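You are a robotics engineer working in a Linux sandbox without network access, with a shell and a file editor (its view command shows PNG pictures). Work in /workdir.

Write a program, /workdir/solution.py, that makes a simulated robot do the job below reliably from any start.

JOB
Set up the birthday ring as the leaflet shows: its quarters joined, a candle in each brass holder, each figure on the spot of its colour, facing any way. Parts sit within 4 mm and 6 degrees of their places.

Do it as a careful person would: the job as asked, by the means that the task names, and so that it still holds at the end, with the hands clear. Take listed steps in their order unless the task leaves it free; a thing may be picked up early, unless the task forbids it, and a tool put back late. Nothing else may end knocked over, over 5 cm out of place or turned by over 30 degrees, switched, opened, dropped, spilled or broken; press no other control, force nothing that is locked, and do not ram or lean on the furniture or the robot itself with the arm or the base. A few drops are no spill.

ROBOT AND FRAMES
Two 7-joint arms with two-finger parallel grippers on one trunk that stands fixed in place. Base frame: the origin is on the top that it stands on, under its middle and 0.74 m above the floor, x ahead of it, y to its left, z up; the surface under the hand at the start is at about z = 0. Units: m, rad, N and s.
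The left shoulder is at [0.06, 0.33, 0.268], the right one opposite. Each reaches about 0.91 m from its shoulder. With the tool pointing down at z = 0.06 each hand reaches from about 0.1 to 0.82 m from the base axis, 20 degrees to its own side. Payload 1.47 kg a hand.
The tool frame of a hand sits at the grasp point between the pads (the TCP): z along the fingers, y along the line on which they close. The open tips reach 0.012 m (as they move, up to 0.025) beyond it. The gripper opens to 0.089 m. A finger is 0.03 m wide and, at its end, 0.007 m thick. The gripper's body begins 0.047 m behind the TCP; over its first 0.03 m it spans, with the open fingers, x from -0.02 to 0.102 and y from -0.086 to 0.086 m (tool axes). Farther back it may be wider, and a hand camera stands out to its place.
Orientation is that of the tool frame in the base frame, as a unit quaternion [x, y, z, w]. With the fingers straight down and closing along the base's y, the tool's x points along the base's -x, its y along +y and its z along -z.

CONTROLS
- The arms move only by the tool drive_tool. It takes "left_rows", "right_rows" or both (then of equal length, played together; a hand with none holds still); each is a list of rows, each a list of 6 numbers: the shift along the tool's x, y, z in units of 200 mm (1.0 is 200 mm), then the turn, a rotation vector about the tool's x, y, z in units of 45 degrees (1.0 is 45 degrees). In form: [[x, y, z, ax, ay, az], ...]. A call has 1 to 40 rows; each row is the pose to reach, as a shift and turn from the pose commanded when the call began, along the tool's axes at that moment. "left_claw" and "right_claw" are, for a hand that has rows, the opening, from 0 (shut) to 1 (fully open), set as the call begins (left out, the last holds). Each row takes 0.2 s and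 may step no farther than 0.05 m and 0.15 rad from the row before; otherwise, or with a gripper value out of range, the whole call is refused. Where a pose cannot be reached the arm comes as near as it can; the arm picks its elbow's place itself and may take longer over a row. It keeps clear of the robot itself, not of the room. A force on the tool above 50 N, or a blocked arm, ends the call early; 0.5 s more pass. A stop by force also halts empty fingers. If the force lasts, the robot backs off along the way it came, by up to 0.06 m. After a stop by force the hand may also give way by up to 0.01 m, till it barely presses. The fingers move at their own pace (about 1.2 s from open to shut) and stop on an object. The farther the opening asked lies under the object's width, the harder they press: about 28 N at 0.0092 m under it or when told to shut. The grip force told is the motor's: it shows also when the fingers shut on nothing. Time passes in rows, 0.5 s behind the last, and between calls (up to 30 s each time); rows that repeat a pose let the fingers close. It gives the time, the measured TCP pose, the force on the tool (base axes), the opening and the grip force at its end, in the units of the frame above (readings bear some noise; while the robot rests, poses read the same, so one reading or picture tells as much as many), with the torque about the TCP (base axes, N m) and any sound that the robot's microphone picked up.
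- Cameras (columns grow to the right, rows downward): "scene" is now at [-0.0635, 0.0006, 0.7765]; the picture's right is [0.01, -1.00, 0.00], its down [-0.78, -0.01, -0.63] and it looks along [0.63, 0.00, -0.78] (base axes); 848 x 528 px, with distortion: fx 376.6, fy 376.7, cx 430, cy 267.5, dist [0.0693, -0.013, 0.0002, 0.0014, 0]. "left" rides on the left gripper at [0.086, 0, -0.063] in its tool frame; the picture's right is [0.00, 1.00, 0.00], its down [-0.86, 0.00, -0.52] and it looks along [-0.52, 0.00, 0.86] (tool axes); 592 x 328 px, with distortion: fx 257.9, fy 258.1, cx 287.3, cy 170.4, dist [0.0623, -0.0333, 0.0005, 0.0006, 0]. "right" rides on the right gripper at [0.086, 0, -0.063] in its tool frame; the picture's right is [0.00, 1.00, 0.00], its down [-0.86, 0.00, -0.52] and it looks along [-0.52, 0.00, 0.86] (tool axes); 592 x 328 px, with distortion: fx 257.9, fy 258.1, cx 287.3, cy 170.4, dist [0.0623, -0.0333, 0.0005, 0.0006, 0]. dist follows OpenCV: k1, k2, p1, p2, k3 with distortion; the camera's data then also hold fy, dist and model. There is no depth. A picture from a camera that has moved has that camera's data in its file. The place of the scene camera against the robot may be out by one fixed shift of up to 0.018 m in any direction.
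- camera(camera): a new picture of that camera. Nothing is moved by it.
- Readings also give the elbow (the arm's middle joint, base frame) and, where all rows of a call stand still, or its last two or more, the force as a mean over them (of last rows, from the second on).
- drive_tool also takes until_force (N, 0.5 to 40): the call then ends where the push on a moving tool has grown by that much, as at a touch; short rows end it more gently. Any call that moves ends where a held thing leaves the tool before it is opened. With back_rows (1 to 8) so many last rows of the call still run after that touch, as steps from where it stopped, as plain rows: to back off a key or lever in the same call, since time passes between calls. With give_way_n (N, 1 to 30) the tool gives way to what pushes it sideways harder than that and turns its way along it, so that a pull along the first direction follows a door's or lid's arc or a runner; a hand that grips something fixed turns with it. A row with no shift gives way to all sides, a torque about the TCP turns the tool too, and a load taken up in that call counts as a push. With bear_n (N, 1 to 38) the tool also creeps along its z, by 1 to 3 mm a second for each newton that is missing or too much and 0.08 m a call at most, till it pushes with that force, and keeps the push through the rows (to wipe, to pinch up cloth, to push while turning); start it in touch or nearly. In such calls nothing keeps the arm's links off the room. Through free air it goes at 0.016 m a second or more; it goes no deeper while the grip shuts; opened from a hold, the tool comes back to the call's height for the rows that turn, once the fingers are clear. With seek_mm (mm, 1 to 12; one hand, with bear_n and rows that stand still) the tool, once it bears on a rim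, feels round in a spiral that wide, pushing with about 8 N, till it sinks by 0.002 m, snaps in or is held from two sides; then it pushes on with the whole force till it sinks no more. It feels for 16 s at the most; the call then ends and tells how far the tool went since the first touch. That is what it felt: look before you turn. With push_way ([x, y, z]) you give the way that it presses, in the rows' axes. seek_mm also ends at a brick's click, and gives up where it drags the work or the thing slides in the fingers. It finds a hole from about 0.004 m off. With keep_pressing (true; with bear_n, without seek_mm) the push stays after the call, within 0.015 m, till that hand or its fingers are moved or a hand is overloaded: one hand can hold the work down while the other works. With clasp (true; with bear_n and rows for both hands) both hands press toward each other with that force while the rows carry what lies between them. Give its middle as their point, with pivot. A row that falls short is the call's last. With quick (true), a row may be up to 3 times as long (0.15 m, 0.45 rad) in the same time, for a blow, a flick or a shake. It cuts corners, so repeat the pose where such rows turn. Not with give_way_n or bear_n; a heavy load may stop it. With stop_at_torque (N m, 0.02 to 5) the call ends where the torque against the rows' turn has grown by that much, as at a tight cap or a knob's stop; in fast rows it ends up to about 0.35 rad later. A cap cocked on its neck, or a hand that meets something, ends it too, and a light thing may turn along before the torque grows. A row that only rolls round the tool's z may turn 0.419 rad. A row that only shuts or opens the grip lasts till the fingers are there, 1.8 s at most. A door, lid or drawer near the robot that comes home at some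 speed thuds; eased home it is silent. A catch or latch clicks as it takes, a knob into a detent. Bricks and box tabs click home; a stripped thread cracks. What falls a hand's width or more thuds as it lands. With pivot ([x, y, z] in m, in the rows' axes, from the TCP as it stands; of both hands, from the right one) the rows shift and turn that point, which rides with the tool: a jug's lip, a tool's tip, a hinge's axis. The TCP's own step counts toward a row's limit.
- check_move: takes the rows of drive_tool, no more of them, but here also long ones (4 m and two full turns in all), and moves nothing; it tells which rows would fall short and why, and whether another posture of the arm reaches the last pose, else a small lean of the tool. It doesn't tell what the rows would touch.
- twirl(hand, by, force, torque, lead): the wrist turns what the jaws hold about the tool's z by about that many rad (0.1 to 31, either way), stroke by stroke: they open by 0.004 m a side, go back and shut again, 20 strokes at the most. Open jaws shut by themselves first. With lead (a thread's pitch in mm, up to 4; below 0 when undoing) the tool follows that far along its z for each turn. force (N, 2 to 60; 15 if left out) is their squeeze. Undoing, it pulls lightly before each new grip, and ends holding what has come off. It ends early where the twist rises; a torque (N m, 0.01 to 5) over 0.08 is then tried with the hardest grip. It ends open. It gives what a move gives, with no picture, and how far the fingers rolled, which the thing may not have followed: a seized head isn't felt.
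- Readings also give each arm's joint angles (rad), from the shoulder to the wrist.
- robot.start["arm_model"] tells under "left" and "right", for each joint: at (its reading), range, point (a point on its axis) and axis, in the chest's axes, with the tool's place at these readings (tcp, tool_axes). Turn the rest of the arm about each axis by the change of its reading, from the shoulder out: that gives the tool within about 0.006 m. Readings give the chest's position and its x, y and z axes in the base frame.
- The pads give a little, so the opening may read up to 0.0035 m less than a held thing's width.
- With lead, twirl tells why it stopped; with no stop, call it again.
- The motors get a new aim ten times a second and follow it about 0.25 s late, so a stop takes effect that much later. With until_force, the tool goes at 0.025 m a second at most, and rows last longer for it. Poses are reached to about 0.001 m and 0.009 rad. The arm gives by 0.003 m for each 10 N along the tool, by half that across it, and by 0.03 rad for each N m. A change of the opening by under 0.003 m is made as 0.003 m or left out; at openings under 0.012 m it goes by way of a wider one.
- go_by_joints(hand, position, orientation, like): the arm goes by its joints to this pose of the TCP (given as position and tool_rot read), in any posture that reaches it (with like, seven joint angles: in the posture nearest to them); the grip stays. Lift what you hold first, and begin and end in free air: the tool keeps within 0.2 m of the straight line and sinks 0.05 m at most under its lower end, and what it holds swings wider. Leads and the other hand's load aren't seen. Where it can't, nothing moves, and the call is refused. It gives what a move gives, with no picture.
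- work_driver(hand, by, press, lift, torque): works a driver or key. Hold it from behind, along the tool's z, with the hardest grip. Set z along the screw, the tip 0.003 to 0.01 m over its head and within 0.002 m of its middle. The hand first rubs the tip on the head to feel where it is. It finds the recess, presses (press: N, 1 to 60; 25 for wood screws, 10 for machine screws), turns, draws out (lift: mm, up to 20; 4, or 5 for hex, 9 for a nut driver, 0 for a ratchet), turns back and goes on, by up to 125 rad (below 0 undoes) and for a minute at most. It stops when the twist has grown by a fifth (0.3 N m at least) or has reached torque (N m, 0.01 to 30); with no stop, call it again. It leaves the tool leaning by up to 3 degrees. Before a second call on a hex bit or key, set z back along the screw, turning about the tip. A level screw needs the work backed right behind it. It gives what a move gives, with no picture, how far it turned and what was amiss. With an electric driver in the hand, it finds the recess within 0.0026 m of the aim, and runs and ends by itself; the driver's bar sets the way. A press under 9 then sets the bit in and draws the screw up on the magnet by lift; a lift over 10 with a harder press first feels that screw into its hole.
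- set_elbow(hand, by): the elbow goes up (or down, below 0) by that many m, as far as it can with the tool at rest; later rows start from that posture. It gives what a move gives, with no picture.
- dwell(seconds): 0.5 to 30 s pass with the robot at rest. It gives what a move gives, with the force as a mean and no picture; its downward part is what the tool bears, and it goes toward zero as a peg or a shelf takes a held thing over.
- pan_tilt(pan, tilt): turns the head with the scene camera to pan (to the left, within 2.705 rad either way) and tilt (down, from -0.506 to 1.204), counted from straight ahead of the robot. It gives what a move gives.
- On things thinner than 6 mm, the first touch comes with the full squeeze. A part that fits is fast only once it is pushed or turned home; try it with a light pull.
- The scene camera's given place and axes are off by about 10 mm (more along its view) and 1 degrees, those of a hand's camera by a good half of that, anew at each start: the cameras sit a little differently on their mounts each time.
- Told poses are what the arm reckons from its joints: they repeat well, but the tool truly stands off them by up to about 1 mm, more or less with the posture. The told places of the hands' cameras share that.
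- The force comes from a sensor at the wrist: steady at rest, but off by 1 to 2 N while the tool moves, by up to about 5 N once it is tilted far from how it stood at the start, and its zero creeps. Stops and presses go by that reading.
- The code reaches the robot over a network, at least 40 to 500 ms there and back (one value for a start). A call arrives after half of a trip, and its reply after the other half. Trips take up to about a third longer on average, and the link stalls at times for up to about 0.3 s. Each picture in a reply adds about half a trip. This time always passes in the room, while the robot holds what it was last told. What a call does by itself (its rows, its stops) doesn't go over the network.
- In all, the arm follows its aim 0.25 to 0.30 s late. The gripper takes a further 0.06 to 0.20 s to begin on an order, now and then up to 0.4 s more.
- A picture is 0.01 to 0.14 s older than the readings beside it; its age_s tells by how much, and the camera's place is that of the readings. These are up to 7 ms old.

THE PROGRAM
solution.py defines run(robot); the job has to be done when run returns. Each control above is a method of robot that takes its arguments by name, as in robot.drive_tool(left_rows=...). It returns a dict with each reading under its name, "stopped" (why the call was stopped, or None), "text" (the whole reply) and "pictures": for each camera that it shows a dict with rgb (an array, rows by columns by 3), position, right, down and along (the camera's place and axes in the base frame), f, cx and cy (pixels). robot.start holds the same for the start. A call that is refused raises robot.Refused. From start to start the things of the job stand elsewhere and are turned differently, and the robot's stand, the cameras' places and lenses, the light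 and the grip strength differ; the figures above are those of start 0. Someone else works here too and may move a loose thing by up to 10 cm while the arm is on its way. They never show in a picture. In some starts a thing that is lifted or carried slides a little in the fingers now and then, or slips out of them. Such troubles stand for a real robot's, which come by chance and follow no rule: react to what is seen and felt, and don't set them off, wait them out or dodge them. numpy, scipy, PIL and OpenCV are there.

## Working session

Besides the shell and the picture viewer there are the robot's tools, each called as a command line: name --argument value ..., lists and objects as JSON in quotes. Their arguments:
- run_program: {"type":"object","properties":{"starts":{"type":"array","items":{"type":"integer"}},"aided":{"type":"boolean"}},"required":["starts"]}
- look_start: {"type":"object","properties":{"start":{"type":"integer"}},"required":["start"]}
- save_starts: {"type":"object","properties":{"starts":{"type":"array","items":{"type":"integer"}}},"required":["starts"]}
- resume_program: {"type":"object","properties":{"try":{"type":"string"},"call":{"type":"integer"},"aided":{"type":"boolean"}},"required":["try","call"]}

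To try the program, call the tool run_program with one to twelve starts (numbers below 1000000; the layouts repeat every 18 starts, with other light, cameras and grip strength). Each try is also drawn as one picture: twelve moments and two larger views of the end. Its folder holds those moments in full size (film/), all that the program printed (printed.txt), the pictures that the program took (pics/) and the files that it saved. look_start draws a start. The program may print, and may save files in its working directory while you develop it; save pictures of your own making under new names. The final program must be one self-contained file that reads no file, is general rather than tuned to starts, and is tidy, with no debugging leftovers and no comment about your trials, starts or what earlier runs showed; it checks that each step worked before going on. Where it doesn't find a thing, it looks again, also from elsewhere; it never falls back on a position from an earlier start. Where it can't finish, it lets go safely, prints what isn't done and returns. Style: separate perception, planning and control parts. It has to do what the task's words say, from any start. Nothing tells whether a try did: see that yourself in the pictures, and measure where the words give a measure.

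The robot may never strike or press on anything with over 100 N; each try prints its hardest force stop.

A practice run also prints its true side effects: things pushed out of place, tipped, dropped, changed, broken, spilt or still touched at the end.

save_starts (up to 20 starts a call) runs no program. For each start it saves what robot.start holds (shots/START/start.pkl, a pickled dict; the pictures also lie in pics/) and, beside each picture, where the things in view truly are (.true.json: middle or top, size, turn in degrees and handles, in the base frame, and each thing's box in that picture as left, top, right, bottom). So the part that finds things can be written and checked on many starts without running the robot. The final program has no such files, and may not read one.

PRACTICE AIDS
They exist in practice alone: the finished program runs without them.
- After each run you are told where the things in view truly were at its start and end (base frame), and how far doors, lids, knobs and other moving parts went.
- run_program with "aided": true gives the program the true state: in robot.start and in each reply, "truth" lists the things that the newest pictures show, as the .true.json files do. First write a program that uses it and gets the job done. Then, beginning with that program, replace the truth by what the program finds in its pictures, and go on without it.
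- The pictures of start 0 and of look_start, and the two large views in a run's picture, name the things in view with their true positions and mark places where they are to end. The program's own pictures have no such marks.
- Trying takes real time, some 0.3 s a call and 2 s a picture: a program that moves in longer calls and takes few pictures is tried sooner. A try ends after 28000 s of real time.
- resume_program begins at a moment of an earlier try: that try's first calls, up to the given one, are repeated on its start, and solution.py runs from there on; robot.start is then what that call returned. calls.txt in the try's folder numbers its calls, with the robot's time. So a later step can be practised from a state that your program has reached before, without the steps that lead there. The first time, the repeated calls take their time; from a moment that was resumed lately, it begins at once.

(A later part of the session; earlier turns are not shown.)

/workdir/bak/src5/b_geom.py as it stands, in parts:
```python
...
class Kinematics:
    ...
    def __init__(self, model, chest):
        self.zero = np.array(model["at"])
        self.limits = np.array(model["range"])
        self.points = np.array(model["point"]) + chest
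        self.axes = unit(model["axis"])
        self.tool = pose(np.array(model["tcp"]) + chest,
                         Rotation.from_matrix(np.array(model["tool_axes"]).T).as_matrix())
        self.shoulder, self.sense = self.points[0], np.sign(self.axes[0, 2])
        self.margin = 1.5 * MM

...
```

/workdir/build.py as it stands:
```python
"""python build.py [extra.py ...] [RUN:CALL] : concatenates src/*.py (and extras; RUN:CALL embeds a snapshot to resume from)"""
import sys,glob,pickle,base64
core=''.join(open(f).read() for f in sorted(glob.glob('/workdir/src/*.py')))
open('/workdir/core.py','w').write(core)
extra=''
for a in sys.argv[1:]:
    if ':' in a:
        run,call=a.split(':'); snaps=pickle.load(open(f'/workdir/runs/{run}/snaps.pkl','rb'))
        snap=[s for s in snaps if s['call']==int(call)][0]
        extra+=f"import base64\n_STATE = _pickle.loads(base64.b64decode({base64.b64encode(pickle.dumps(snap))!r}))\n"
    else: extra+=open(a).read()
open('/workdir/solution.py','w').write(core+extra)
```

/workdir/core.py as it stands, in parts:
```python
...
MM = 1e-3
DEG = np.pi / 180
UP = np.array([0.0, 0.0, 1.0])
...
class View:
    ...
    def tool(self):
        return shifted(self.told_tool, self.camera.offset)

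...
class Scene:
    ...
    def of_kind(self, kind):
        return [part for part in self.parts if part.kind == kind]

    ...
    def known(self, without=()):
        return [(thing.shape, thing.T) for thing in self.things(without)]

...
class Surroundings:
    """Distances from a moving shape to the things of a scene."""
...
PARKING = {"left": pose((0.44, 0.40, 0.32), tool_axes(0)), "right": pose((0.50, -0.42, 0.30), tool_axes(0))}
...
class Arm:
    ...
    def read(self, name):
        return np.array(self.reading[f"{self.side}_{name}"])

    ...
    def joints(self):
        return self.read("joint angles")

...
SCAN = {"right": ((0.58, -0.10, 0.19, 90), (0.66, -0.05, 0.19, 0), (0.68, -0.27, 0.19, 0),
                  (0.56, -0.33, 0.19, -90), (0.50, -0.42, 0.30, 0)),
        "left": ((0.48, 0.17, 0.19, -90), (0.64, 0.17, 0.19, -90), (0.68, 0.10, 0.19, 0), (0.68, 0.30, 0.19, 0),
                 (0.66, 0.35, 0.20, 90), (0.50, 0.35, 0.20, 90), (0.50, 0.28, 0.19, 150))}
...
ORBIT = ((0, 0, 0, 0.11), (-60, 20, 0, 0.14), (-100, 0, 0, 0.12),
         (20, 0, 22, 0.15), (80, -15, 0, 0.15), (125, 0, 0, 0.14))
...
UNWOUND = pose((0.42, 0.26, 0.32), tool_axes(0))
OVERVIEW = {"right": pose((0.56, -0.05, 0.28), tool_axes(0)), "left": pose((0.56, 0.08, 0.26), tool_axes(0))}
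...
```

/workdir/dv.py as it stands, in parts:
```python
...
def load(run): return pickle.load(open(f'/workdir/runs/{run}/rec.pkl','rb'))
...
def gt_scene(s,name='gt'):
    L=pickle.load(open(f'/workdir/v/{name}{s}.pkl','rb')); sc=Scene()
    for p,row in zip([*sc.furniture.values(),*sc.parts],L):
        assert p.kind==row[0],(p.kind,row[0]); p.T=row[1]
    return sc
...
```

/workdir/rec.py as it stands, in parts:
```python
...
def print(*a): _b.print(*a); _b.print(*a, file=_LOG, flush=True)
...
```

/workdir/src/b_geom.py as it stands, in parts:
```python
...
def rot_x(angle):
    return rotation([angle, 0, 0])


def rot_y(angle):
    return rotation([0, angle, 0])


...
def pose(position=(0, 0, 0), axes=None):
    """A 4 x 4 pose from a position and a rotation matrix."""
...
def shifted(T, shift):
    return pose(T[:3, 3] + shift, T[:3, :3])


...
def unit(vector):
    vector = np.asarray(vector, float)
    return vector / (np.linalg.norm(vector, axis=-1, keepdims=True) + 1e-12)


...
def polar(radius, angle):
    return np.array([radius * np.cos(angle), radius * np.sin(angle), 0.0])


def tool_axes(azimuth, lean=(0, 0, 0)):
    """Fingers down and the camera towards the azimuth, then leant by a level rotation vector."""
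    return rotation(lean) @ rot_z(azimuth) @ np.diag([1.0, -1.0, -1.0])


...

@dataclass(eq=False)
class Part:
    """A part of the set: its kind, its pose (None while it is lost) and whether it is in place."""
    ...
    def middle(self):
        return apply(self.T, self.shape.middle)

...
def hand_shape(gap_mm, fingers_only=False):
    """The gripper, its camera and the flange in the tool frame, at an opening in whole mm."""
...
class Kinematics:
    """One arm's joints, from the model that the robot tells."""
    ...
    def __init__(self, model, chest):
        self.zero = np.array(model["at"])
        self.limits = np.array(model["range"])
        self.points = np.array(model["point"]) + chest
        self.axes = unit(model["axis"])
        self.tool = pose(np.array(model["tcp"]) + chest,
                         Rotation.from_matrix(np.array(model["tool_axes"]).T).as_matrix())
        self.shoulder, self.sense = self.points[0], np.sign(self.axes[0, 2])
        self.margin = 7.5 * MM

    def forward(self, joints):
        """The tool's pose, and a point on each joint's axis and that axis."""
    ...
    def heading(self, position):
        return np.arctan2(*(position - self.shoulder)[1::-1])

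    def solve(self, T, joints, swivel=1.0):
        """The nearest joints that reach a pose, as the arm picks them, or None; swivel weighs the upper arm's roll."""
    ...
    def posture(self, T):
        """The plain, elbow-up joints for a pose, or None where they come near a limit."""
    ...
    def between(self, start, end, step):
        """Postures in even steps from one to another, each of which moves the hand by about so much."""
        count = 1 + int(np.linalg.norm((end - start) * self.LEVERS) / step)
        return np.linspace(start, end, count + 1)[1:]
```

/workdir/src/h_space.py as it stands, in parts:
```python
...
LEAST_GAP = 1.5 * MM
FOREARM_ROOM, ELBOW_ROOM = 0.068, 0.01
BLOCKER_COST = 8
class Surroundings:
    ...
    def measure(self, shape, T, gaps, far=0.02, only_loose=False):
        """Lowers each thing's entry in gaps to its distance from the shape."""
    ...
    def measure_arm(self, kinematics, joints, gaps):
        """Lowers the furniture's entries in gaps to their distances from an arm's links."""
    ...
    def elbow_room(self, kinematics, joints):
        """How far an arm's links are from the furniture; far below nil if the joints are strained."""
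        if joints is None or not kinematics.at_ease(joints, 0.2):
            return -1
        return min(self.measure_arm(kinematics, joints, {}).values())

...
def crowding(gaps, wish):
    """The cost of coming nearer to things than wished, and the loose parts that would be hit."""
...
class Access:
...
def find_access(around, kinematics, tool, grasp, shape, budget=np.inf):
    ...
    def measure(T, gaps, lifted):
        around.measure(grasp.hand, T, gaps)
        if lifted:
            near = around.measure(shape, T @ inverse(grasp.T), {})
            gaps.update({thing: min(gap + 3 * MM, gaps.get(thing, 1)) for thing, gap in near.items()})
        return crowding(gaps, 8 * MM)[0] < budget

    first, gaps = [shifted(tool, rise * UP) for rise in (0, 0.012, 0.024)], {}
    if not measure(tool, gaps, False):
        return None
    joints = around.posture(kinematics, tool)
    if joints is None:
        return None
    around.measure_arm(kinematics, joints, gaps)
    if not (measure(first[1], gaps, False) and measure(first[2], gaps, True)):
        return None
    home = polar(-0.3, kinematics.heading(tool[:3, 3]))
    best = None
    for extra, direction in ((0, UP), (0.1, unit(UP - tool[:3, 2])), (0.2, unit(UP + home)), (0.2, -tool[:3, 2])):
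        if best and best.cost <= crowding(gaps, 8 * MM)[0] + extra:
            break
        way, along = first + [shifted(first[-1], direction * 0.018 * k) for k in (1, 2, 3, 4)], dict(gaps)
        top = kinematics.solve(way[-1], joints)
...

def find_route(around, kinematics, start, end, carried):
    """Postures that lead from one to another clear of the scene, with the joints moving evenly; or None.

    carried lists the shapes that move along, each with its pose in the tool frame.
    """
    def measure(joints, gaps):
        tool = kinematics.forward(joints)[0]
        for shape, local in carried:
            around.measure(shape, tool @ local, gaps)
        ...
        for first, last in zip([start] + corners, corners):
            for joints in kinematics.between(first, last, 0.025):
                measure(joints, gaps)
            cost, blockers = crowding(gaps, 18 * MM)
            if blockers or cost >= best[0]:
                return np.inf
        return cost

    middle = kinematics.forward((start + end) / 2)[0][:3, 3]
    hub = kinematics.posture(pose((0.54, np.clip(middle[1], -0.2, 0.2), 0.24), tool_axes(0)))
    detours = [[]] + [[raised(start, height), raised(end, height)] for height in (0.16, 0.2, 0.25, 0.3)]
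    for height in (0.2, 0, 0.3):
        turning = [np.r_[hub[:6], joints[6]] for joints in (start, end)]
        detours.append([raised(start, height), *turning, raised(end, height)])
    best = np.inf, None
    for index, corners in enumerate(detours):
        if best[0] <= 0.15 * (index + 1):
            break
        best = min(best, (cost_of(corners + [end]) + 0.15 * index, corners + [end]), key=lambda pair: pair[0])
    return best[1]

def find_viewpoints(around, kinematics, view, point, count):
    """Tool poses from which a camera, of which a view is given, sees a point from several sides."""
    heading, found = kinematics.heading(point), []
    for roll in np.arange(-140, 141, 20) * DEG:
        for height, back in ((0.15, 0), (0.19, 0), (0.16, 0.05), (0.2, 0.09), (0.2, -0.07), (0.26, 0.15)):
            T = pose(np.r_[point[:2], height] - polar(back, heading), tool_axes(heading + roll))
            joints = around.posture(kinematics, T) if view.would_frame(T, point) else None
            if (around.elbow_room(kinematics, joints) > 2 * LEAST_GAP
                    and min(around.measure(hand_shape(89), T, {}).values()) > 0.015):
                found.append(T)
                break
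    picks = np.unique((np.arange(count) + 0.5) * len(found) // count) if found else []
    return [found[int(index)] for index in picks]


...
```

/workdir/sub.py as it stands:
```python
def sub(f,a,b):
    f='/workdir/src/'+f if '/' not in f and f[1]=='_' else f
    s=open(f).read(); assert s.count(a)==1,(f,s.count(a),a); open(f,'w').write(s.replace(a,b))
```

View /workdir/v/a.png

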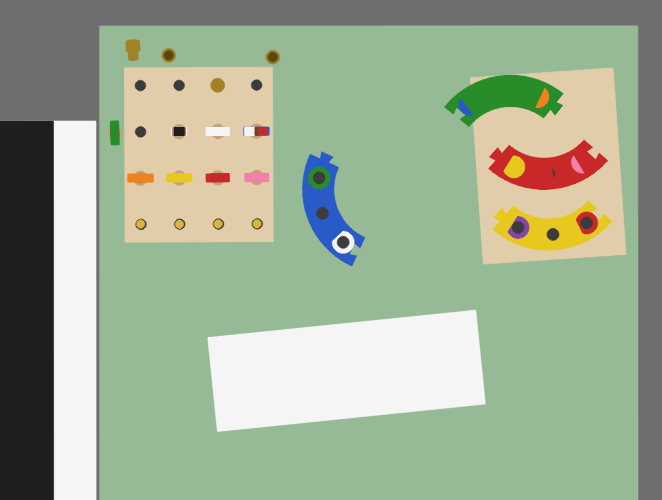

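```bash
cd /workdir && cat >> sub.py <<'E'
def cut(f,start,end,new):
    f='/workdir/src/'+f; s=open(f).read(); a=s.index(start); b=s.index(end,a) if end else len(s); open(f,'w').write(s[:a]+new+s[b:])
E
cat > e1.py <<'E'
from sub import *
sub('b_geom.py','self.margin = 7.5 * MM','self.margin = 1.5 * MM')
sub('h_space.py','FOREARM_ROOM, ELBOW_ROOM = 0.068, 0.01','FOREARM_ROOM, ELBOW_ROOM = 0.068, 0.013')
cut('h_space.py','    around.measure_arm(kinematics, joints, gaps)\n    if not (measure(first[1]','def find_route','''    room = around.elbow_room(kinematics, joints)
    if not (elbow_cost(room) < budget and measure(first[1], gaps, False) and measure(first[2], gaps, True)):
        return None
    home = polar(-0.3, kinematics.heading(tool[:3, 3]))
    best = None
    for extra, direction in ((0, UP), (0.1, unit(UP - tool[:3, 2])), (0.2, unit(UP + home)), (0.2, -tool[:3, 2])):
        if best and best.cost <= crowding(gaps, 8 * MM)[0] + elbow_cost(room) + extra:
            break
        way, along = first + [shifted(first[-1], direction * 0.018 * k) for k in (1, 2, 3, 4)], dict(gaps)
        top = kinematics.solve(way[-1], joints)
        extra += elbow_cost(min(room, around.elbow_room(kinematics, top)))
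        if extra < budget and all(measure(T, along, True) for T in way[3:]):
            cost, blockers = crowding(along, 8 * MM)
            if cost + extra < (best.cost if best else budget):
                best = Access(way, top, cost + extra, blockers)
    return best


''')
sub('h_space.py','''@dataclass
class Access:''','''def elbow_cost(room):
    """The cost of bringing an arm's links near the furniture, which rises steeply as their shape is only roughly known."""
    return 7 * max(0, 1 - room / ELBOW_ROOM) ** 2 if room > LEAST_GAP else np.inf


@dataclass
class Access:''')
sub('h_space.py','''            if (around.elbow_room(kinematics, joints) > 2 * LEAST_GAP''','''            if (elbow_cost(around.elbow_room(kinematics, joints)) < 1''')
sub('h_space.py','''    middle = kinematics.forward((start + end) / 2)[0][:3, 3]
    hub = kinematics.posture(pose((0.54, np.clip(middle[1], -0.2, 0.2), 0.24), tool_axes(0)))
''','''    hub = (start[0] + end[0]) / 2, 0.15, 0, 1.75, 0, 1.25
''')
sub('h_space.py','np.r_[hub[:6], joints[6]]','np.r_[hub, joints[6]]')
E
python e1.py && python build.py rec.py && python -c "
from dv import *
st=pickle.load(open('shots/0/start.pkl','rb')); K=Kinematics(st['arm_model']['left'],st['chest position']); print(K.forward(np.array([0.5,.15,0,1.75,0,1.25,0]))[0])" && bash t_planall.sh
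```

```text
[[ 0.8775 -0.4795 -0.0074  0.5153]
 [-0.4795 -0.8775  0.0042  0.0812]
 [-0.0085 -0.0001 -1.      0.265 ]
 [ 0.      0.      0.      1.    ]]
== start 0 site [.502 .002] 30
 moves 21 8s {1: 38, 3: 4} 
== start 1 site [.458 .014] 45
 boat r c7.1 (g2.4 p.1 r.0) w40 [.532 .092 .028] az100 lean55 -> [.629 -.076 .036] az-60 lean40 tilt0 put-roll.68 1 1 .1+.0s
 heart r c6.8 (g2.9 p.1 r.0) w38 [.449 .093 .029] az67 lean46 -> [.599 .086 .056] az165 lean50 tilt0 pick-roll1.05 1 3 .0+.1s
 moves 22 3s {1: 43, 3: 1} 
== start 2 site [.49 -.002] 0
 house r c7.6 (g2.9 p.1 r.0) w37 [.495 .086 .029] az60 lean47 -> [.64 .078 .049] az-90 lean50 tilt0 pick-roll.88 1 1 .0+.0s
 moves 21 2s {1: 42} 
== start 3 site [.498 -.01] 60
 moves 20 1s {1: 40} 
== start 4 site [.482 -.002] 0
 holder l c6.1 (g.0 p.8 r.0) w21 [.666 .438 .032] az88 lean6 -> [.587 .1 .031] az-0 lean3 tilt77 3 1 4.3+.1s
 moves 22 7s {1: 43, 3: 1} 
== start 5 site [.486 .002] 150
 moves 21 5s {1: 42} 
== start 6 site [.486 .002] 0
 boat r c6.7 (g2.4 p.1 r.4) w40 [.471 .11 .029] az90 lean45 -> [.55 -.243 .042] az60 lean50 tilt0 1 1 .0+.0s
 moves 22 3s {1: 44} 
== start 7 site [.474 -.002] 0
 holder l c9.1 (g.0 p2.9 r.2) w21 [.721 .388 .03] az1 lean21 -> [.54 -.02 .03] az-0 lean23 tilt77 1 1 3.2+.0s
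 moves 22 6s {1: 43, 3: 1} 
== start 8 site [.462 .026] 45
 heart l c11.4 (g2.9 p.1 r.1) w38 [.524 .126 .027] az-79 lean4 -> [.62 .052 .028] az-90 lean5 tilt95 1 1 .9+.0s
 heart r c7.1 (g2.4 p.2 r.0) w38 [.62 .035 .027] az90 lean45 -> [.625 .061 .053] az-75 lean50 tilt0 put-roll1.06 1 1 .0+.0s
 moves 22 4s {1: 41, 3: 3} 
== start 9 site [.466 .006] 30
 green r c6.5 (g2.6 p1.9 r.5) w51 [.72 -.301 .035] az62 lean18 -> [.506 -.288 .037] az4 lean20 tilt0 pick-roll.98 3 1 1.9+.3s
 moves 22 10s {1: 41, 3: 3} 
== start 10 site [.47 .002] 0
 house r c6.6 (g2.9 p.1 r.0) w37 [.558 .073 .03] az55 lean46 -> [.626 .078 .049] az-75 lean50 tilt0 pick-roll.86 put-roll1.06 1 1 2.6+.0s
 holder l c8.9 (g1.2 p1.8 r.0) w21 [.57 .437 .036] az-86 lean34 -> [.417 .043 .036] az-45 lean33 tilt77 1 1 4.3+.0s
 moves 25 19s {1: 47, 3: 3} 
== start 11 site [.498 .006] 15
 moves 21 3s {1: 41, 3: 1} 
== start 12 site [.454 .006] 0
 moves 21 3s {1: 42} 
== start 13 site [.53 .03] 45
 holder l c1.4 (g.0 p.2 r.0) w21 [.663 .074 .042] az-21 lean1 -> [.38 .12 .041] az-30 lean0 tilt0 1 1 26.7+.0s
 moves 22 33s {1: 44} 
== start 14 site [.49 .002] 15
 moves 20 2s {1: 39, 3: 1} 
== start 15 site [.486 -.006] 15
 moves 20 2s {1: 39, 3: 1} 
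== start 16 site [.486 .002] 0
 holder l c8.8 (g1.2 p1.5 r.2) w21 [.636 .43 .032] az-85 lean15 -> [.486 .102 .032] az-42 lean15 tilt77 3 1 5.6+.2s
 house l c9.0 (g1.8 p.3 r.2) w37 [.687 .095 .026] az-70 lean5 -> [.629 .08 .026] az180 lean5 tilt95 1 1 1.0+.0s
 house l c6.1 (g2.4 p.2 r.0) w37 [.622 .08 .028] az-0 lean45 -> [.63 .083 .046] az-120 lean50 tilt0 pick-roll-.67 1 1 .0+.0s
 moves 24 12s {1: 47, 3: 1} 
== start 17 site [.498 -.002] 30
 moves 20 2s {1: 39, 3: 1} 
```

```bash
cd /workdir && cat > t28.py <<'E'
from dv import *
for s in range(18):
    st=pickle.load(open(f'shots/{s}/start.pkl','rb')); sc=gt_scene(s); A=Surroundings(sc); out=[]
    for h in('left','right'):
        K=Kinematics(st['arm_model'][h],st['chest position']); m=1 if h=='right' else -1
        point=np.clip(sc.of_kind('blue')[0].middle,(0.45,-0.14,0),(0.6,0.14,1)); P=[UNWOUND,PARKING[h]] if h=='left' else []; P.append(OVERVIEW[h])
        for az,pi,ro,d in ORBIT:
            ax=tool_axes(m*az*DEG)@rot_y(pi*DEG)@rot_x(m*ro*DEG); P.append(pose(point+5*MM*UP-d*ax[:,2],ax))
        P+=[pose(r[:3],tool_axes(r[3]*DEG)) for r in SCAN[h]]
        j=np.array(st[h+'_joint angles']); worst=(1,); n=0
        for i,T in enumerate(P):
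            k=K.posture(T); gaps={}; n+=len(K.between(j,k,.5))
            for q in K.between(j,k,0.02): A.measure(hand_shape(89),K.forward(q)[0],gaps,0.05); A.measure_arm(K,q,gaps)
            t=min(gaps,key=gaps.get); worst=min(worst,(round(gaps[t],3),i,t.kind)); j=k
        out.append((n,worst))
    print(s,*out)
E
python t28.py | sed 's/np.float64//g'
```

```text
0 (19, ((-0.003), 0, 'counter')) (14, (0.028, 0, 'leaflet'))
1 (20, ((0.027), 1, 'counter')) (14, ((0.017), 8, 'leaflet'))
2 (19, ((-0.063), 0, 'counter')) (14, (0.028, 0, 'leaflet'))
3 (19, ((-0.063), 0, 'counter')) (14, ((0.024), 2, 'leaflet'))
4 (19, ((0.026), 1, 'counter')) (14, (0.028, 0, 'leaflet'))
5 (19, ((-0.011), 0, 'counter')) (14, (0.028, 0, 'leaflet'))
6 (19, ((-0.002), 0, 'counter')) (14, (0.028, 0, 'leaflet'))
7 (19, ((-0.005), 0, 'counter')) (15, (0.028, 0, 'leaflet'))
8 (19, ((-0.029), 0, 'counter')) (14, ((0.027), 8, 'leaflet'))
9 (19, ((-0.015), 0, 'counter')) (14, (0.028, 0, 'leaflet'))
10 (20, ((0.027), 1, 'counter')) (14, ((0.023), 8, 'leaflet'))
11 (19, ((-0.055), 0, 'counter')) (14, ((0.027), 2, 'leaflet'))
12 (19, ((-0.028), 0, 'counter')) (15, ((0.015), 8, 'leaflet'))
13 (19, ((0.022), 11, 'leaflet')) (15, (0.028, 0, 'leaflet'))
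14 (19, ((0.012), 0, 'counter')) (15, (0.028, 0, 'leaflet'))
15 (19, ((0.026), 4, 'leaflet')) (14, (0.028, 0, 'leaflet'))
16 (19, ((-0.041), 0, 'counter')) (14, (0.028, 0, 'leaflet'))
17 (19, ((0.026), 1, 'counter')) (15, (0.028, 0, 'leaflet'))
```

```bash
cd /workdir && cat > t30.py <<'E'
from dv import *
for s in range(18):
    st=pickle.load(open(f'shots/{s}/start.pkl','rb')); sc=gt_scene(s); A=Surroundings(sc); h='left'
    K=Kinematics(st['arm_model'][h],st['chest position']); j=np.array(st[h+'_joint angles']); k=K.posture(UNWOUND); C=sc.furniture['counter']
    g1=[A.measure(hand_shape(89),K.forward(q)[0],{},0.05)[C] for q in np.linspace(j,k,9)]; g2=[A.measure_arm(K,q,{})[C] for q in np.linspace(j,k,9)]
    print(s,j.round(2),st['left_position'],(np.array(g1)*1000).round().astype(int),(np.array(g2)*1000).round().astype(int),C.T[:2,3])
print(k)
E
python t30.py | cut -c1-220
```

```text
0 [ 0.84 -0.66 -0.47  2.22 -0.28  1.53 -2.67] [0.3683, 0.2806, 0.3423] [50 50 50 50 50 50 50 50 50] [ -6  10  25  41  55  69  82  94 105] [0.7579 0.4399]
1 [-0.42 -0.27  0.22  2.09  0.06  1.32  2.92] [0.4553, 0.4, 0.3062] [28 49 50 50 50 50 50 50 50] [ 48  67  86 105 122 123 118 112 106] [0.7089 0.4406]
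2 [ 1.23 -0.81 -0.67  2.16 -0.47  1.66 -2.45] [0.3686, 0.2794, 0.3516] [50 50 50 50 50 50 50 50 50] [-66 -46 -24   0  24  48  70  90 106] [0.7599 0.4402]
3 [ 1.07 -0.82 -0.78  2.1  -0.55  1.67 -2.73] [0.3921, 0.3856, 0.3491] [41 50 50 50 50 50 50 50 50] [-67 -45 -21   3  27  49  71  89 106] [0.7601 0.4402]
4 [-0.91 -0.23  0.75  2.09  0.17  1.22  2.91] [0.4864, 0.3714, 0.2709] [50 50 50 50 50 50 50 50 50] [ 75  95 113 129 144 141 130 118 105] [0.7601 0.4392]
5 [-0.38 -0.13  0.11  1.92  0.02  1.35  2.87] [0.4856, 0.4449, 0.3207] [-17  12  33  39  50  50  50  50  50] [  3  30  56  81 105 121 118 113 107] [0.758  0.4409]
6 [-0.38 -0.16  0.13  1.98  0.02  1.33  2.88] [0.4786, 0.4349, 0.311] [-8 20 39 43 50 50 50 50 50] [ 12  38  62  85 108 121 117 112 106] [0.7587 0.4399]
7 [ 0.8  -0.7  -0.48  2.31 -0.3   1.47 -2.68] [0.3619, 0.2889, 0.3155] [50 50 50 50 50 50 50 50 50] [ -8   8  25  41  56  70  84  96 106] [0.7585 0.4409]
8 [-0.37 -0.24  0.04  2.14  0.01  1.24  2.81] [0.4452, 0.4607, 0.2813] [-36  -6  15  22  45  50  50  50  50] [-16  11  38  64  89 115 113 109 104] [0.7596 0.4383]
9 [-0.59 -0.12  0.3   2.09  0.04  1.16  2.84] [0.4846, 0.4467, 0.2526] [-20  10  31  37  50  50  50  50  50] [  0  28  55  81 105 125 120 113 105] [0.7585 0.4396]
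10 [-0.68 -0.61  0.36  2.22  0.21  1.51  2.75] [0.3684, 0.3822, 0.3428] [44 50 50 50 50 50 50 50 50] [ 64  76  88 101 115 131 123 113 105] [0.7588 0.4405]
11 [ 0.99 -0.86 -0.55  2.24 -0.41  1.67 -2.58] [0.3395, 0.3141, 0.3518] [50 50 50 50 50 50 50 50 50] [-60 -37 -13  10  33  54  74  91 105] [0.7587 0.4398]
12 [-0.58 -0.23  0.24  2.06  0.05  1.31  2.77] [0.453, 0.4608, 0.304] [-34  -4  19  26  49  50  50  50  50] [-13  14  42  68  94 119 121 114 106] [0.709  0.4405]
13 [-0.36 -0.47  0.17  2.3   0.08  1.31  2.91] [0.3994, 0.3831, 0.2926] [45 50 50 50 50 50 50 50 50] [ 65  80  95 110 125 122 117 111 106] [0.7587 0.4414]
14 [-0.66 -0.29  0.39  2.21  0.12  1.2   2.82] [0.4463, 0.4175, 0.2641] [ 8 32 48 50 50 50 50 50 50] [ 28  50  72  93 113 129 121 113 104] [0.7591 0.4389]
15 [-0.8  -0.55  0.63  2.29  0.32  1.32  2.82] [0.4131, 0.3386, 0.2783] [50 50 50 50 50 50 50 50 50] [109 120 131 140 149 144 130 117 106] [0.7589 0.4412]
16 [ 0.97 -0.79 -0.55  2.23 -0.38  1.62 -2.6 ] [0.3513, 0.3016, 0.3491] [50 50 50 50 50 50 50 50 50] [-45 -24  -3  18  38  58  75  91 104] [0.7587 0.4394]
17 [-0.66 -0.47  0.39  2.23  0.17  1.35  2.79] [0.4075, 0.3944, 0.3033] [32 50 50 50 50 50 50 50 50] [ 52  69  85 102 118 133 123 114 105] [0.7584 0.4397]
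[ 0.192  -0.3817  0.      2.1547 -0.      1.3685  0.192 ]
```

run_program --starts '[52,38]'

```text
start 52: the program ran to its end; ended at 3078 s after 1299 calls; force stops 0; side effects: nutcracker tipped; nutcracker was pushed out of place; nutcracker was dropped, not set down; picture: runs/016_start52/film.png
truly, at the start (base frame, m): blue ring quarter middle [0.469, 0.016, 0.01], turned 178.0 degrees; green ring quarter middle [0.686, -0.279, 0.019], turned -105.0 degrees; yellow ring quarter middle [0.433, -0.257, 0.019], turned 73.0 degrees; red ring quarter middle [0.56, -0.283, 0.019], turned 90.0 degrees; brass candle holder middle [0.711, 0.284, 0.015], turned 44.0 degrees; beeswax candle middle [0.449, 0.192, 0.05], turned 90.0 degrees; brass candle holder middle [0.715, 0.221, 0.015], turned -49.0 degrees; beeswax candle middle [0.449, 0.254, 0.05], turned 90.0 degrees; brass candle holder middle [0.714, 0.36, 0.015], turned -14.0 degrees; beeswax candle middle [0.449, 0.316, 0.05], turned 90.0 degrees; brass candle holder middle [0.631, 0.432, 0.01], turned 41.0 degrees; beeswax candle middle [0.449, 0.378, 0.05], turned 90.0 degrees; wooden number four middle [0.523, 0.254, 0.042], turned 90.0 degrees; wooden sailing boat middle [0.597, 0.192, 0.042], turned 90.0 degrees; wooden fish middle [0.523, 0.378, 0.032], turned 90.0 degrees; wooden lighthouse middle [0.566, 0.414, 0.038], turned 156.0 degrees
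truly, at the end (base frame, m): blue ring quarter middle [0.514, 0.071, 0.01], turned -47.0 degrees; green ring quarter middle [0.686, -0.279, 0.019], turned -105.0 degrees; yellow ring quarter middle [0.433, -0.257, 0.019], turned 73.0 degrees; red ring quarter middle [0.56, -0.283, 0.019], turned 90.0 degrees; brass candle holder middle [0.619, -0.099, 0.015], turned -30.0 degrees; beeswax candle middle [0.363, 0.155, 0.006], turned -135.0 degrees; brass candle holder middle [0.711, 0.171, 0.01], turned 22.0 degrees; beeswax candle middle [0.45, 0.186, 0.025], turned -167.0 degrees; brass candle holder middle [0.714, 0.36, 0.015], turned -14.0 degrees; beeswax candle middle [0.452, 0.304, 0.05], turned 76.0 degrees; brass candle holder middle [0.613, 0.123, 0.01], turned 38.0 degrees; beeswax candle middle [0.453, 0.369, 0.05], turned 91.0 degrees; wooden number four middle [0.479, 0.174, 0.028], turned 173.0 degrees; wooden sailing boat middle [0.642, 0.105, 0.036], turned -105.0 degrees; wooden fish middle [0.523, 0.36, 0.032], turned 87.0 degrees; wooden lighthouse middle [0.566, 0.414, 0.038], turned 156.0 degrees
Trouble: the boat is not where it was.
Trouble: the holder is not where it was.
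Trouble: something is in the way above the holder.
Trouble: the left hand was stopped on its way.
Trouble: the holder is not where it was.
Trouble: the holder is not where it was.
Trouble: something is in the way above the holder.
Trouble: the left hand was stopped on its way.
Trouble: something is in the way above the holder.
Trouble: something is in the way above the holder.
Trouble: something is in the way above the holder.
Trouble: something is in the way above the holder.
Trouble: something is in the way above the holder.
Trouble: something is in the way above the holder.
Trouble: the holder is not where it was.
Trouble: the boat is not where it was.
Trouble: the blue is not where it was.
Trouble: something is in the way above the holder.
Trouble: something is in the way above the holder.
Trouble: something is in the way above the blue.
Trouble: something is in the way above the blue.
Trouble: something is in the way above the blue.
Trouble: something is in the way above the blue.
Trouble: something is in the way above the blue.
Trouble: something is in the way above the blue.
Trouble: something is in the way above the blue.
Trouble: something is in the way above the blue.
Trouble: the heart is not where it was.
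Not in place: blue quarter, red quarter, green quarter, yellow quarter, star, boat, tree, lighthouse, house, four, heart, fish, holder, holder, holder, holder, candle, candle, candle, candle.
1300 calls, 494 pictures, 3713s real, cpu 909s

start 38: the program ran to its end; ended at 1178 s after 528 calls; force stops 0; side effects: none; picture: runs/016_start38/film.png
truly, at the start (base frame, m): blue ring quarter middle [0.488, 0.021, 0.01], turned -170.0 degrees; green ring quarter middle [0.674, -0.217, 0.019], turned 116.0 degrees; yellow ring quarter middle [0.447, -0.283, 0.019], turned 91.0 degrees; red ring quarter middle [0.544, -0.282, 0.019], turned 91.0 degrees; brass candle holder middle [0.659, 0.196, 0.021], turned 89.0 degrees; beeswax candle middle [0.438, 0.2, 0.05], turned 89.0 degrees; brass candle holder middle [0.661, 0.258, 0.021], turned 89.0 degrees; beeswax candle middle [0.439, 0.262, 0.05], turned 89.0 degrees; brass candle holder middle [0.662, 0.32, 0.021], turned 89.0 degrees; beeswax candle middle [0.44, 0.324, 0.05], turned 89.0 degrees; brass candle holder middle [0.717, 0.341, 0.015], turned -53.0 degrees; beeswax candle middle [0.441, 0.386, 0.05], turned 89.0 degrees; wooden number four middle [0.513, 0.26, 0.042], turned 89.0 degrees; wooden sailing boat middle [0.585, 0.197, 0.042], turned 89.0 degrees; wooden fish middle [0.515, 0.384, 0.032], turned 89.0 degrees; wooden lighthouse middle [0.708, 0.256, 0.038], turned 180.0 degrees
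truly, at the end (base frame, m): blue ring quarter middle [0.588, -0.002, 0.01], turned -90.0 degrees; green ring quarter middle [0.491, -0.1, 0.01], turned -180.0 degrees; yellow ring quarter middle [0.393, -0.003, 0.01], turned 90.0 degrees; red ring quarter middle [0.49, 0.096, 0.01], turned 0.0 degrees; brass candle holder middle [0.491, -0.113, 0.022], turned 27.0 degrees; beeswax candle middle [0.491, -0.113, 0.067], turned 59.0 degrees; brass candle holder middle [0.381, -0.003, 0.022], turned 86.0 degrees; beeswax candle middle [0.382, -0.003, 0.067], turned 52.0 degrees; brass candle holder middle [0.49, 0.108, 0.022], turned 23.0 degrees; beeswax candle middle [0.49, 0.108, 0.067], turned 59.0 degrees; brass candle holder middle [0.601, -0.003, 0.022], turned -69.0 degrees; beeswax candle middle [0.601, -0.003, 0.067], turned 92.0 degrees; wooden number four middle [0.396, -0.058, 0.043], turned 135.0 degrees; wooden sailing boat middle [0.546, -0.098, 0.043], turned 135.0 degrees; wooden fish middle [0.436, -0.098, 0.033], turned 135.0 degrees; wooden lighthouse middle [0.586, 0.053, 0.045], turned 150.0 degrees
Trouble: the blue slipped out of the fingers.
Trouble: the blue slipped out of the fingers.
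Trouble: the blue slipped out of the fingers.
The birthday ring is set up.
529 calls, 165 pictures, 1320s real, cpu 58s
```

```bash
cd /workdir; awk -F'[][]' '$2<=175' runs/016_start52/log.txt | sed 's/  */ /g' | cut -c1-230 | head -120
```

```text
[2] sweep l 1/2 5.5s [ 0.21 -0.38 -0.01 2.15 -0. 1.37 0.19] (0.4 0.3 0.0)(0.0 0.0 -0.2) 
[4] sweep l 1/1 2.9s [-0.18 -0.32 0. 2.1 0. 1.36 -0.18] (0.0 -0.7 -0.1)(0.0 -0.1 -0.2) 
[7] sweep r 1/2 14.6s [ 0.52 0.33 -0.02 1.47 0.01 1.34 0.51] (-0.5 0.0 -0.1)(0.1 0.0 -0.1) 
[9] sweep r 1/1 2.7s [ 0.67 0.29 0.06 1.98 -0.02 0.87 0.74] (0.3 0.5 -0.0)(0.1 -0.1 0.1) 
[11] sweep r 1/1 3.2s [ 0.98 0.4 -0.04 1.76 -0.33 1.15 2.14] (-0.3 0.5 0.5)(-0.0 0.2 -0.1) 
[13] sweep r 1/1 2.1s [ 0.74 0.27 -0.01 1.97 0. 0.89 2.46] (0.4 -0.2 -0.3)(0.2 -0.0 0.2) 
[16] sweep r 1/2 5.8s [ 0.43 0.17 0.06 2.1 0.49 0.88 -0.18] (0.3 0.3 0.6)(0.1 -0.3 0.2) 
[18] sweep r 1/1 2.4s [ 0.82 0.51 0.01 1.52 -0.15 1.33 -0.52] (0.3 -0.3 0.2)(0.1 -0.2 0.1) 
[20] sweep r 1/1 2.7s [ 0.69 0.25 0.04 1.95 -0.01 0.95 -1.44] (-0.6 -0.1 -0.2)(-0.1 0.1 -0.0) 
[22] sweep r 1/1 3.0s [ 0.41 0.36 0.01 1.68 -0. 1.1 -1.15] (-0.8 1.4 -0.2)(-0.0 -0.2 0.2) 
[24] sweep r 1/1 3.5s [ 0.44 0.74 -0.01 1.1 0. 1.31 0.43] (-1.2 1.5 -0.4)(0.0 0.1 0.2) 
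[26] sweep r 1/1 2.0s [ 0.1 0.56 -0. 1.39 0. 1.2 0.09] (-1.0 1.2 -0.1)(0.2 0.1 0.1) 
[28] sweep r 1/1 4.1s [ 0.04 0.14 -0.04 1.99 0. 1.02 1.56] (0.2 -0.3 0.0)(0.0 -0.2 0.2) 
[30] sweep r 1/1 3.7s [-0.08 -0.1 -0.12 1.95 -0.01 1.3 -0.19] (-0.2 -0.4 -0.1)(0.2 -0.2 -0.2) 
[33] sweep l 1/2 45.5s [ 0.45 0.29 0.02 1.58 -0.01 1.27 0.47] (-0.4 -1.5 -0.8)(0.3 0.1 -0.2) 
[35] sweep l 1/1 3.0s [ 0.65 0.23 0.03 2.07 -0.01 0.84 0.68] (0.8 -0.1 0.0)(0.1 -0.1 -0.1) 
[37] sweep l 1/1 3.3s [ 0.92 0.31 -0.02 1.89 -0.35 1.1 2.13] (1.0 -0.0 0.6)(-0.3 0.1 0.0) 
[39] sweep l 1/1 2.1s [ 0.68 0.21 -0. 2.06 0. 0.87 2.42] (0.5 0.1 0.0)(-0.2 0.1 0.1) 
[42] sweep l 1/2 5.9s [ 0.37 0.13 0.05 2.14 0.49 0.9 -0.24] (0.4 -0.2 -0.0)(-0.1 0.0 0.1) 
[44] sweep l 1/1 2.4s [ 0.77 0.43 0.02 1.64 -0.17 1.29 -0.54] (0.2 -0.2 0.1)(0.1 0.1 -0.1) 
[46] sweep l 1/1 2.8s [ 0.61 0.18 0.07 2.04 -0.02 0.92 -1.5 ] (0.0 0.6 -0.0)(0.2 -0.2 -0.2) 
[48] sweep l 1/1 3.0s [ 0.45 -0.02 -0.08 2.18 -0. 0.99 -1.2 ] (0.4 -1.2 0.3)(0.1 0.1 0.1) 
[50] sweep l 1/1 3.2s [ 0.26 0.48 0.01 1.51 -0.01 1.16 -1.3 ] (-0.6 -0.2 0.0)(0.2 0.1 0.1) 
[52] sweep l 1/1 3.5s [ 0.36 0.73 -0. 1.1 0. 1.31 0.35] (-0.5 -0.6 0.1)(0.0 0.2 -0.1) 
[54] sweep l 1/1 2.0s [ 0.05 0.55 -0. 1.4 0.01 1.19 0.04] (-1.1 0.7 0.4)(-0.2 0.1 0.0) 
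[56] sweep l 1/1 3.5s [-0.03 0.46 -0.01 1.51 0. 1.17 1.53] (-0.3 0.1 0.5)(-0.1 -0.1 0.2) 
[58] sweep l 1/1 3.3s [-0.03 -0.06 -0.02 2.2 0. 1. 1.52] (0.2 0.1 0.1)(-0.1 -0.1 0.0) 
[60] sweep l 1/1 3.2s [ 0.02 -0.04 0.09 2.21 0. 0.98 2.73] (0.8 -0.2 0.0)(0.2 -0.1 -0.1) 
[61] FIND 17 views 51s leaflet:0.71 peg board:0.52 star:0.48 four:0.51 holder:0.46 holder:0.48 candle:0.66 candle:0.56 candle:0.26
[63] sweep l 1/2 36.1s [ 0.44 0.28 0.03 1.59 -0. 1.27 0.47] (-0.2 -0.3 0.1)(-0.1 0.1 0.0) 
[65] sweep l 1/1 3.5s [ 0.28 -0.03 0.08 2.19 0. 0.98 -1.21] (0.1 0.2 -0.1)(-0.2 -0.0 0.2) 
[67] sweep l 1/1 2.5s [ 0.23 0.48 0.05 1.51 -0.02 1.16 -1.29] (0.2 0.5 -0.4)(-0.0 0.2 0.1) 
[69] sweep l 1/1 3.5s [ 0.36 0.73 -0.01 1.12 0.01 1.3 0.35] (-0.5 0.4 -0.5)(-0.2 0.2 0.0) 
[71] sweep l 1/1 2.0s [ 0.05 0.55 -0.01 1.4 0.01 1.19 0.04] (-0.4 2.1 -0.3)(-0.2 0.1 0.2) 
[73] sweep l 1/1 3.4s [-0.03 0.46 -0. 1.51 0. 1.17 1.53] (-0.3 0.2 0.2)(-0.0 -0.2 -0.2) 
[75] sweep l 1/1 3.2s [-0.03 -0.06 -0.01 2.2 0. 1.01 1.52] (0.9 -0.3 0.3)(0.0 0.0 -0.2) 
[77] sweep l 1/1 3.0s [ 0.01 -0.04 0.1 2.2 0. 0.98 2.73] (0.8 -0.5 -0.0)(0.1 0.1 -0.0) 
[80] sweep l 1/2 6.0s [-0.16 -0.32 -0.02 2.1 -0.01 1.36 -0.18] (-0.1 -0.6 -0.0)(0.1 0.0 0.1) 
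[82] sweep r 1/2 111.9s [ 0.51 0.34 0. 1.46 -0.01 1.35 0.52] (-0.3 1.2 0.6)(-0.3 -0.1 -0.1) 
[84] sweep r 1/1 3.5s [ 0.39 0.36 0.03 1.68 -0.02 1.1 -1.14] (0.3 0.6 0.2)(-0.2 0.0 0.2) 
[86] sweep r 1/1 3.5s [ 0.45 0.74 -0.02 1.08 0.02 1.32 0.43] (0.7 0.3 -0.5)(0.0 0.2 0.2) 
[88] sweep r 1/1 2.0s [0.1 0.56 0. 1.38 0. 1.2 0.09] (0.0 0.4 0.0)(0.2 0.2 0.3) 
[90] sweep r 1/1 3.4s [ 0.05 0.14 -0.06 1.99 0.01 1.01 1.56] (0.7 0.0 0.2)(0.0 -0.2 -0.0) 
[92] sweep r 1/1 3.7s [-0.06 -0.1 -0.13 1.95 -0.01 1.3 -0.19] (0.0 -0.1 0.4)(0.2 -0.1 -0.2) 
[93] FIND 14 views 21s star:0.49 four:0.51 holder:0.47 holder:0.45 candle:0.25
[95] sweep r 1/2 24.7s [ 0.51 0.34 0.01 1.45 -0. 1.35 0.52] (0.1 1.7 -0.2)(-0.1 0.1 0.0) 
[97] sweep r 1/1 3.6s [ 0.39 0.36 0.03 1.68 -0.02 1.1 -1.14] (0.5 0.1 0.4)(-0.2 0.1 -0.1) 
[99] sweep r 1/1 3.6s [ 0.44 0.74 -0.01 1.08 0. 1.32 0.44] (0.6 0.9 0.0)(-0.1 0.2 -0.1) 
[101] sweep r 1/1 2.8s [ 0.11 0.56 -0.01 1.38 0. 1.21 0.1 ] (0.2 1.6 -0.1)(-0.1 0.2 0.0) 
[103] sweep r 1/1 4.1s [ 0.06 0.14 -0.06 1.98 0.01 1.02 1.57] (0.7 -0.1 0.0)(-0.1 0.1 -0.2) 
[105] sweep r 1/1 3.6s [-0.22 -0.1 0.01 1.94 0. 1.3 -0.21] (0.4 0.2 -0.3)(0.2 -0.1 0.1) 
[107] sweep r 1/1 1.7s [-0.21 -0.1 0.01 1.94 0. 1.3 -0.21] (0.3 0.1 -0.1)(0.2 0.0 0.1) 
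[109] sweep l 1/2 67.5s [ 0.44 0.28 0.02 1.59 -0.01 1.27 0.47] (-0.3 -0.1 -0.3)(0.2 0.2 -0.1) 
[111] sweep l 1/1 4.4s [ 0.29 -0.03 0.07 2.19 0. 0.98 -1.21] (-0.4 -0.1 0.5)(-0.1 -0.1 -0.2) 
[113] sweep l 1/1 2.5s [ 0.23 0.48 0.04 1.52 -0.02 1.15 -1.29] (0.7 0.1 -0.0)(0.0 -0.2 -0.2) 
[115] sweep l 1/1 3.6s [ 0.36 0.73 -0.01 1.11 0.01 1.31 0.35] (0.3 -0.3 -0.1)(0.0 0.1 0.2) 
[117] sweep l 1/1 2.9s [0.05 0.55 0. 1.4 0. 1.2 0.05] (0.1 -1.1 -0.1)(0.0 0.1 0.1) 
[119] sweep l 1/1 4.1s [-0.03 0.46 -0.01 1.51 0. 1.17 1.53] (-0.3 -0.3 0.2)(-0.1 -0.1 0.0) 
[121] sweep l 1/1 2.5s [-0.03 -0.07 -0.02 2.21 0. 1. 1.52] (-0.2 -0.1 0.2)(-0.1 -0.2 0.0) 
[123] sweep l 1/1 3.0s [ 0.02 -0.05 0.09 2.21 0. 0.98 2.73] (-0.1 -0.5 -0.6)(0.1 -0.0 -0.1) 
[124] FIND 14 views 20s star:0.48 four:0.50 holder:0.46 holder:0.46 candle:0.25
[124] MOVE holder l c6.4 (g1.2 p0.3 r0.1) w21 [0.636 0.445 0.036] az-86 lean22 -> [0.593 0.074 0.035] az-178 lean20 tilt77 t=249
[127] sweep l 1/3 34.4s [-0.07 0.78 0.02 1.18 -0.29 1.45 -1.47] (0.6 -0.2 0.5)(-0.2 0.1 0.1) 
[129] refit holder (0.3 -0.9 -0.1)(-1.8 0.1 -0.7) 0.79
[131] refit holder (-0.2 0.4 -0.4)(-1.6 -0.2 0.5) 0.77
[135] held (-0.9 0.2 0.4)(-0.1 0.6 -0.4) 0.77
[138] sweep l 1/2 3.1s [ 0.54 0.47 0.02 1.74 -0.44 0.93 -2.29] (0.7 0.8 0.9)(0.0 -0.2 0.0) 
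[140] held None
[143] lower 0.8 of 0 gap 0.0192 off (-2.3 0.1)
[146] refit holder LOST
[146] gone [('boat', array([0.595, 0.189, 0.042])), ('house', array([0.683, 0.106, 0.01 ])), ('holder', array([0.582, 0.08 , 0.01 ]))]
Trouble: the boat is not where it was.
[147] sweep l 1/1 2.5s [ 0.24 0.35 0.01 1.82 0. 0.97 -2.1 ] (-0.2 -0.3 0.3)(-0.1 0.1 0.0) 
[150] sweep l 1/1 3.2s [ 0.27 0.35 -0.01 1.82 0.01 0.97 -0.7 ] (-0.0 -0.7 0.1)(-0.3 0.0 -0.0) 
[152] sweep l 1/1 3.2s [ 0.28 0.35 -0.02 1.82 0.01 0.97 0.69] (0.2 -0.4 0.2)(-0.1 -0.1 -0.2) 
[154] sweep l 1/1 3.3s [ 0.3 0.35 -0.05 1.82 0.02 0.97 2.08] (-0.0 0.0 -0.1)(0.0 -0.2 0.1) 
[155] refit heart LOST
[155] gone [('heart', array([0.521, 0.187, 0.036]))]
[155] FIND 4 views 8s boat:0.38 house:0.71 four:0.14 heart:0.14 candle:0.60
[156] sweep l 1/1 11.7s [ 0.41 0.28 0.06 1.6 -0.02 1.26 0.47] (-0.5 -0.6 0.3)(0.1 -0.2 -0.3) 
[158] sweep l 1/1 3.5s [ 0.25 -0.03 0.11 2.19 0.01 0.97 -1.22] (-0.0 0.1 -0.0)(-0.2 -0.3 -0.2) 
[160] sweep l 1/1 2.6s [ 0.27 0.48 0. 1.51 0. 1.16 -1.31] (0.6 -0.3 -0.3)(-0.1 0.2 -0.2) 
[162] sweep l 1/1 3.5s [ 0.36 0.73 -0.01 1.11 0.01 1.3 0.35] (-0.1 -0.8 -0.3)(-0.1 0.1 0.0) 
[164] sweep l 1/1 2.1s [0.04 0.55 0. 1.4 0. 1.19 0.04] (-0.3 0.7 -0.5)(-0.3 0.1 -0.1) 
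[166] sweep l 1/1 3.3s [-0.02 0.46 -0.01 1.51 0.01 1.17 1.53] (-0.3 0.2 -0.1)(-0.0 -0.2 -0.1) 
[168] sweep l 1/1 2.5s [-0.02 -0.07 -0.03 2.21 -0. 1. 1.52] (-0.3 0.2 0.2)(-0.0 -0.3 -0.1) 
[170] sweep l 1/1 3.0s [ 0.02 -0.04 0.09 2.21 0. 0.98 2.73] (0.6 -0.6 0.1)(0.2 -0.1 -0.1) 
[173] sweep l 1/2 6.0s [-0.16 -0.31 -0.02 2.1 -0.01 1.36 -0.18] (0.4 -0.3 0.1)(0.0 0.2 0.0) 
[175] sweep r 1/2 154.2s [ 0.5 0.33 0.01 1.46 -0. 1.35 0.51] (-0.3 -0.3 0.1)(0.0 0.0 0.1) 
Trouble: the holder is not where it was.
Trouble: something is in the way above the holder.
Trouble: the left hand was stopped on its way.
Trouble: the holder is not where it was.
Trouble: the holder is not where it was.
Trouble: something is in the way above the holder.
Trouble: the left hand was stopped on its way.
Trouble: something is in the way above the holder.
Trouble: something is in the way above the holder.
Trouble: something is in the way above the holder.
Trouble: something is in the way above the holder.
Trouble: something is in the way above the holder.
Trouble: something is in the way above the holder.
Trouble: the holder is not where it was.
Trouble: the boat is not where it was.
Trouble: the blue is not where it was.
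Trouble: something is in the way above the holder.
Trouble: something is in the way above the holder.
Trouble: something is in the way above the blue.
Trouble: something is in the way above the blue.
Trouble: something is in the way above the blue.
Trouble: something is in the way above the blue.
Trouble: something is in the way above the blue.
Trouble: something is in the way above the blue.
Trouble: something is in the way above the blue.
Trouble: something is in the way above the blue.
Trouble: the heart is not where it was.
Not in place: blue quarter, red quarter, green quarter, yellow quarter, star, boat, tree, lighthouse, house, four, heart, fish, holder, holder, holder, holder, candle, candle, candle, candle.
1300 calls, 494 pictures, 3713s real, cpu 909s
```

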